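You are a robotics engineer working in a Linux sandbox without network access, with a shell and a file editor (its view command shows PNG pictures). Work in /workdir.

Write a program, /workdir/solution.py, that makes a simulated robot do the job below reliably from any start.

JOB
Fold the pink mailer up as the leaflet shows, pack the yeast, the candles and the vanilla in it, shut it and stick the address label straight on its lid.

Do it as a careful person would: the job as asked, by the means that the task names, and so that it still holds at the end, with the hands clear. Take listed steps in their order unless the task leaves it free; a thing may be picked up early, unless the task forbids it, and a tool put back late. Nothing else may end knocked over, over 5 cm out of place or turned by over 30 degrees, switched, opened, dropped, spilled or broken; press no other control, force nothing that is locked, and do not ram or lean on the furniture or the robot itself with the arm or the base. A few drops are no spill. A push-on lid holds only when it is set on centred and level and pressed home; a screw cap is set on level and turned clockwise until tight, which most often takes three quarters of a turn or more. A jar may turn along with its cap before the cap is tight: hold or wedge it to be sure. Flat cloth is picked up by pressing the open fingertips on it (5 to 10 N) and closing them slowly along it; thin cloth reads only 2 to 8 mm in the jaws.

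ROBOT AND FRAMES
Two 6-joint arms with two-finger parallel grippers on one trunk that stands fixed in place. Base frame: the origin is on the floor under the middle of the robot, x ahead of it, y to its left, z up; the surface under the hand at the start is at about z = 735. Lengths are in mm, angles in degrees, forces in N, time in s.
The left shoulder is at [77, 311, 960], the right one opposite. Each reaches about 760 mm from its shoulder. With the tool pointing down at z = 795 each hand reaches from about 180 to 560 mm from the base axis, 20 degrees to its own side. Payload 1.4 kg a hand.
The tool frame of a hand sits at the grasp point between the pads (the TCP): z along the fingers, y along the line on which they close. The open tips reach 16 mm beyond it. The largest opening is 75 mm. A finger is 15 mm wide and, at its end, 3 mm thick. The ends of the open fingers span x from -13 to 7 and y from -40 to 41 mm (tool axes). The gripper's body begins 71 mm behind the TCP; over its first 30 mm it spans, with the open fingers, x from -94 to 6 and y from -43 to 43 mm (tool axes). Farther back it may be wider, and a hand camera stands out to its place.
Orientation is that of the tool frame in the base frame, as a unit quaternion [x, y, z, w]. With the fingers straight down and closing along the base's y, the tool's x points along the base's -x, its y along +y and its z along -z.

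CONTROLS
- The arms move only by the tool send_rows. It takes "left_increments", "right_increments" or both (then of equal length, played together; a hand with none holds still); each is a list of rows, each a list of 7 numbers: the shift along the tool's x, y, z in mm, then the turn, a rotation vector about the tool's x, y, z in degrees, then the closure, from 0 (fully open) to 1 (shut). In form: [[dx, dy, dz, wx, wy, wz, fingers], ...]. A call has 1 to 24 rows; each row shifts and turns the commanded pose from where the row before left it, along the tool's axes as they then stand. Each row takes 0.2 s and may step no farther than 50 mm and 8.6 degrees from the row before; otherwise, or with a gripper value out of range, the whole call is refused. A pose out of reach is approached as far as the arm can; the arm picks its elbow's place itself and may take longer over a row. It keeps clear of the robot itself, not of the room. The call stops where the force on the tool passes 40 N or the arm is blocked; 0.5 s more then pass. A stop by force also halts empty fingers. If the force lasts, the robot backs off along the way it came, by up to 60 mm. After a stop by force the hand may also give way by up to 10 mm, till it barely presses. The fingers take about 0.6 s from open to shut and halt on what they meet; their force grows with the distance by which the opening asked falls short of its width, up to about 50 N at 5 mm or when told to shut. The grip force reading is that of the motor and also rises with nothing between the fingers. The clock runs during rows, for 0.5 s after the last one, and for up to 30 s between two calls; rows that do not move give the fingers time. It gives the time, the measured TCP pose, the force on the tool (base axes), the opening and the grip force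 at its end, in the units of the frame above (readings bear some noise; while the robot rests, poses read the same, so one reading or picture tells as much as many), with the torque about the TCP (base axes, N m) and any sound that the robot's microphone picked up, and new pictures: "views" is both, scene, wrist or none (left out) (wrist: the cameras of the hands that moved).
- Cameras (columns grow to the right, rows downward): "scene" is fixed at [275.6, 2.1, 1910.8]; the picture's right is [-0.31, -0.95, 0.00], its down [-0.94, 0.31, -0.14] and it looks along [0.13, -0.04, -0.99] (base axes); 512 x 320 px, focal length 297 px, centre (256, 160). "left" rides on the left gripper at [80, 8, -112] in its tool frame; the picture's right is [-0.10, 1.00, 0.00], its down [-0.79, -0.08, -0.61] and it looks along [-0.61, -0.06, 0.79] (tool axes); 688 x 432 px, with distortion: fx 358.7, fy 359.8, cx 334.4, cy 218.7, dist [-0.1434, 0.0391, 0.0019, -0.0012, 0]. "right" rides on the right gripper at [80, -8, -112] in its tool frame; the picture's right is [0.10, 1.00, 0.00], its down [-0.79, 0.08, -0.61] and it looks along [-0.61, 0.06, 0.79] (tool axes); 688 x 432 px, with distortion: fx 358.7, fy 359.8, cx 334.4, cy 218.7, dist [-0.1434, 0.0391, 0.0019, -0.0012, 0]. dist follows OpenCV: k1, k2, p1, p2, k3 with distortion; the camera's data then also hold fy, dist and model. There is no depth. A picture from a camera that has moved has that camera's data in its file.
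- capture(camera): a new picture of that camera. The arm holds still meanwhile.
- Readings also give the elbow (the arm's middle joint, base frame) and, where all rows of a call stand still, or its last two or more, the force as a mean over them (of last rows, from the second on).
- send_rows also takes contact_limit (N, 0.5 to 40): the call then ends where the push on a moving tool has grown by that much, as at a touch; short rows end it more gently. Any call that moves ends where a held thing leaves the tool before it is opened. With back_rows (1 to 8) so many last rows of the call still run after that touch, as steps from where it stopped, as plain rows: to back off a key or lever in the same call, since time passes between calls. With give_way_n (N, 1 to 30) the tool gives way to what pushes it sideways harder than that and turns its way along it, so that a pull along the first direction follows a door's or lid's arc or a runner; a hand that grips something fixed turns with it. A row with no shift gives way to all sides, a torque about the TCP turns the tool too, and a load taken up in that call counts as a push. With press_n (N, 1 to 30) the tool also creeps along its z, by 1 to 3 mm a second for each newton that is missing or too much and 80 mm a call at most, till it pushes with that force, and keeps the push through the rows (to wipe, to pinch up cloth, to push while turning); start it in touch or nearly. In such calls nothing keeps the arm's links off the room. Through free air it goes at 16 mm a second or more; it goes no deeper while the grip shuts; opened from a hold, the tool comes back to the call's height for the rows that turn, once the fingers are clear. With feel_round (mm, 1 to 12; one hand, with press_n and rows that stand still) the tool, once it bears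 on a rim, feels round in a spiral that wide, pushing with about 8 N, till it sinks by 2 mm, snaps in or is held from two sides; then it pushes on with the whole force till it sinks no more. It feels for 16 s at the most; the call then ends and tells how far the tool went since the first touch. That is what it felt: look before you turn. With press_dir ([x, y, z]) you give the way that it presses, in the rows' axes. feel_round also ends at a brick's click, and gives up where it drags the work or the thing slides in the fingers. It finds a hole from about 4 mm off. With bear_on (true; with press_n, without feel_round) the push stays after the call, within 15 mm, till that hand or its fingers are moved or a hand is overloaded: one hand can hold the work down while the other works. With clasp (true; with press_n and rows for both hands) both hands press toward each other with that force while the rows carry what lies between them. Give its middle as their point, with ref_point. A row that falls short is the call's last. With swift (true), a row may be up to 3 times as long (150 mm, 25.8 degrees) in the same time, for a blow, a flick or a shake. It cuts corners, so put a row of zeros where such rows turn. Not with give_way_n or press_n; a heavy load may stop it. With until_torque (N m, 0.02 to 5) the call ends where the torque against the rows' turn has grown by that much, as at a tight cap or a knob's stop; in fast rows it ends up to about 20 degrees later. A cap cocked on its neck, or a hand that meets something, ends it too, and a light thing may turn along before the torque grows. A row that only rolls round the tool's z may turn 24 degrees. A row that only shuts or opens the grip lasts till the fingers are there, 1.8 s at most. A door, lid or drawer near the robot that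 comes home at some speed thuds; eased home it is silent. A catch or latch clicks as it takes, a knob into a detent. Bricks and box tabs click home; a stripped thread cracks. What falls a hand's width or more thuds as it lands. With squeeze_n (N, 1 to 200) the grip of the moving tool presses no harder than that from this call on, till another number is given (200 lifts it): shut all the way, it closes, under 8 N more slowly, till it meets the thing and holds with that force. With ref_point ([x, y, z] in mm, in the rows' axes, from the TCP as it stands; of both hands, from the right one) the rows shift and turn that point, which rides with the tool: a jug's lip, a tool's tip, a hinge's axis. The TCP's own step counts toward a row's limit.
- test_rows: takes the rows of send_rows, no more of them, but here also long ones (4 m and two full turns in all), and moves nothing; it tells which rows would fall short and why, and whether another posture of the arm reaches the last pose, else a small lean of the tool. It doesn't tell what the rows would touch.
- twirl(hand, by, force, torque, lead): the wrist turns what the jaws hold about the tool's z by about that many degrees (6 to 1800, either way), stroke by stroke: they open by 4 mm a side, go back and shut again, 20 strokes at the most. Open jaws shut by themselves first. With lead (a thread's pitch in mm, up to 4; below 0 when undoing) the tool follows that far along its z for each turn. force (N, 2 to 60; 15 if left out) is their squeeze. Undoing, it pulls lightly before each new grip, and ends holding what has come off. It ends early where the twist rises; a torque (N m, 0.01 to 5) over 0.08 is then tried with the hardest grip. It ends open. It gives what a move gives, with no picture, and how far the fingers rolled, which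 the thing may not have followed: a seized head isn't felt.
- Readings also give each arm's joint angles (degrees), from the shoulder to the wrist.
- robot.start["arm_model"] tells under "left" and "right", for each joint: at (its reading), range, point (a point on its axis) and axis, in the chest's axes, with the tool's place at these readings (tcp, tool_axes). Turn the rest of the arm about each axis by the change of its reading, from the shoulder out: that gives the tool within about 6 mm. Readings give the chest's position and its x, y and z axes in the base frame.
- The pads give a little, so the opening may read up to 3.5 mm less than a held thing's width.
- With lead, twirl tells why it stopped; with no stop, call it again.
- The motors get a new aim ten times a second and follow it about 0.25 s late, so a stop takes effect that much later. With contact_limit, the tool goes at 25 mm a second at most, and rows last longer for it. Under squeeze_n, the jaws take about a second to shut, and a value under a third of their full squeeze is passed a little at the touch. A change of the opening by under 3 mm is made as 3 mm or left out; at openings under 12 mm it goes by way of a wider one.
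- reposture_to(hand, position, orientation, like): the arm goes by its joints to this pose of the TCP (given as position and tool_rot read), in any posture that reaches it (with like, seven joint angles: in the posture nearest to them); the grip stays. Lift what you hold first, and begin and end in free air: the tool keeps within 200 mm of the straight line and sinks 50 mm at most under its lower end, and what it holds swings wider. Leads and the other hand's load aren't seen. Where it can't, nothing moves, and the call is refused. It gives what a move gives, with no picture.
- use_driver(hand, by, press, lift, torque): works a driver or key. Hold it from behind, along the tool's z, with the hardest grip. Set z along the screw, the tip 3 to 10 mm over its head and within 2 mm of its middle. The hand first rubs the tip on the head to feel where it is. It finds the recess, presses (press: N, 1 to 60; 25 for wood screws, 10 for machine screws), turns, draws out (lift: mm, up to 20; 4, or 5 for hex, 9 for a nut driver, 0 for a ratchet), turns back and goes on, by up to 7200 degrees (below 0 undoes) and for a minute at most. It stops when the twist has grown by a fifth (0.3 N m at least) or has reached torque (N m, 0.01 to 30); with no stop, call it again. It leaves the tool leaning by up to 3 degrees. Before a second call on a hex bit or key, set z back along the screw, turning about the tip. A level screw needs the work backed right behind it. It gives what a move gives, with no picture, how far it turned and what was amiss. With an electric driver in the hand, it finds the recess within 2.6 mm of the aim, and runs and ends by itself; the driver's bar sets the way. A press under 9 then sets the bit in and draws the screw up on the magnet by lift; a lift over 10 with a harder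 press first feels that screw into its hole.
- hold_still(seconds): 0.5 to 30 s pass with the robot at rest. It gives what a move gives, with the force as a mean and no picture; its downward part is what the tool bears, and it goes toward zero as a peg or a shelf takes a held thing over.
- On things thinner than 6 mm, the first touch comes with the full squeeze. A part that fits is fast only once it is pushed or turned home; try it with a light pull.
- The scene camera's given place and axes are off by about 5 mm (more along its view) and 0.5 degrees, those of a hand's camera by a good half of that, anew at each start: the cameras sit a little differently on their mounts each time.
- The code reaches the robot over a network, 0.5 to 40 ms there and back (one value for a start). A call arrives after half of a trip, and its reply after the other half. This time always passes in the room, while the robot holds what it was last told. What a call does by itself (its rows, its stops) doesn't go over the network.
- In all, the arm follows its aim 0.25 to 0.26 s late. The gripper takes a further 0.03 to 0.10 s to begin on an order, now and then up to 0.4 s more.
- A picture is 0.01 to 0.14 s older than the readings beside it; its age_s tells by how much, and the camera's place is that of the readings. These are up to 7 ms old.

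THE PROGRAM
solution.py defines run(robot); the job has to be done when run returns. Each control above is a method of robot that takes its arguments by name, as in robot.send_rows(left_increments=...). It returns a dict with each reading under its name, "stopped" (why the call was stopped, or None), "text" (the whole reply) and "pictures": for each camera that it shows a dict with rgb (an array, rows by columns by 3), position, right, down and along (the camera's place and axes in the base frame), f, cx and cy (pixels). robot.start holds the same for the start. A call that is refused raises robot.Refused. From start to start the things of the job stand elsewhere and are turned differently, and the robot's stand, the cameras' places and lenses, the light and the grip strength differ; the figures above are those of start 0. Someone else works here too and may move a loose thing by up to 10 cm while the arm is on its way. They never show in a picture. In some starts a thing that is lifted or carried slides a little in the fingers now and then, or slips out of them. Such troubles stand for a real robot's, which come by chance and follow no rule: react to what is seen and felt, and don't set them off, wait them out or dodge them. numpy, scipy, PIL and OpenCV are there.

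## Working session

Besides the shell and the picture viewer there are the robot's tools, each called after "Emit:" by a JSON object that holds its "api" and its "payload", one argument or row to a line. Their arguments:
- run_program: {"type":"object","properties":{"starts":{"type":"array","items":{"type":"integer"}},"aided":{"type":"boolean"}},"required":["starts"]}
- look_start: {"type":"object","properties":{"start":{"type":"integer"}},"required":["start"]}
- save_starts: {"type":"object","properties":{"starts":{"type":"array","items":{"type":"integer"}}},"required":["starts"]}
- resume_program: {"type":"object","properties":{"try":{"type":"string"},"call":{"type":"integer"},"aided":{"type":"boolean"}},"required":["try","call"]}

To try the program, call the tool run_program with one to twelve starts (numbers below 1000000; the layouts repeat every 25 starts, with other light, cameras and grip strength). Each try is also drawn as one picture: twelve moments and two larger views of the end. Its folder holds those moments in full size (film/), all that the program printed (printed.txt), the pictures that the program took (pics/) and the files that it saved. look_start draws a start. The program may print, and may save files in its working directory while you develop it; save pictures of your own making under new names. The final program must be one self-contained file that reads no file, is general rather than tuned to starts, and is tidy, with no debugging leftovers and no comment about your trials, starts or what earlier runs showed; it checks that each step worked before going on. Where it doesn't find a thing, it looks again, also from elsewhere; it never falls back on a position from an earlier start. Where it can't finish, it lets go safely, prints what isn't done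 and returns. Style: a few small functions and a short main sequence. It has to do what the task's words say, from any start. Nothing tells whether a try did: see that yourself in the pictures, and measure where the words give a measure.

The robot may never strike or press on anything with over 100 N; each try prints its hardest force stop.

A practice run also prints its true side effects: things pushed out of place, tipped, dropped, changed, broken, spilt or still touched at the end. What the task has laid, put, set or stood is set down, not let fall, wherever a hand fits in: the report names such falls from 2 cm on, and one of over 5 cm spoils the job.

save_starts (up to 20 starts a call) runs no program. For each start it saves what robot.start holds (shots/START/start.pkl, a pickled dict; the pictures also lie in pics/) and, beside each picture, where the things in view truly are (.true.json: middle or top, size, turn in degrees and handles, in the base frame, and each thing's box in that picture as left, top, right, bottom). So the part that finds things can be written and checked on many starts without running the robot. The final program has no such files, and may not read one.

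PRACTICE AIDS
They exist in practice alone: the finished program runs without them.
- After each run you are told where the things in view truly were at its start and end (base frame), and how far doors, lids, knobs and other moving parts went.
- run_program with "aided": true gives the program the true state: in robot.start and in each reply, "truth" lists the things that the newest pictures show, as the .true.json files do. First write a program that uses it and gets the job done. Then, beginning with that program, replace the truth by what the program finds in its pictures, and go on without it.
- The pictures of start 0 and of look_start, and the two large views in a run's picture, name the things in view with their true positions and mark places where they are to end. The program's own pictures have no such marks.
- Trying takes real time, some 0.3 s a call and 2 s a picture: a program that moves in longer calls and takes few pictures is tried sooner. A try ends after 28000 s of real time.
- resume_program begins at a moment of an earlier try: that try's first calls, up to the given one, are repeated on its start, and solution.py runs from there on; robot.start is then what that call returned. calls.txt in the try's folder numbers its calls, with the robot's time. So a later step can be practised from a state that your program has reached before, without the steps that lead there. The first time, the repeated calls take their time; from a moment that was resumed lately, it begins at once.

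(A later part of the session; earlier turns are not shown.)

View /workdir/tmp/a.png

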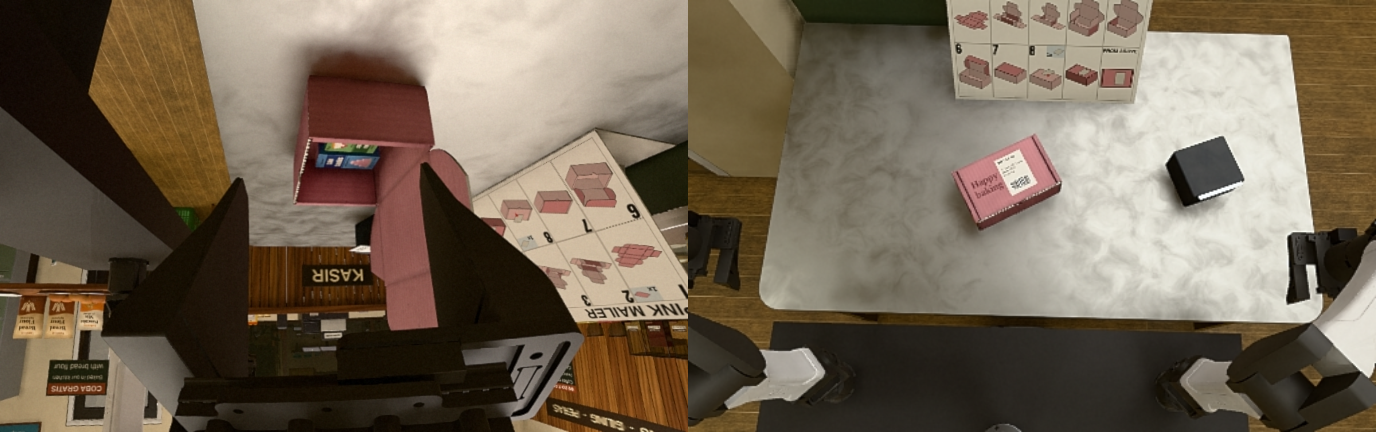

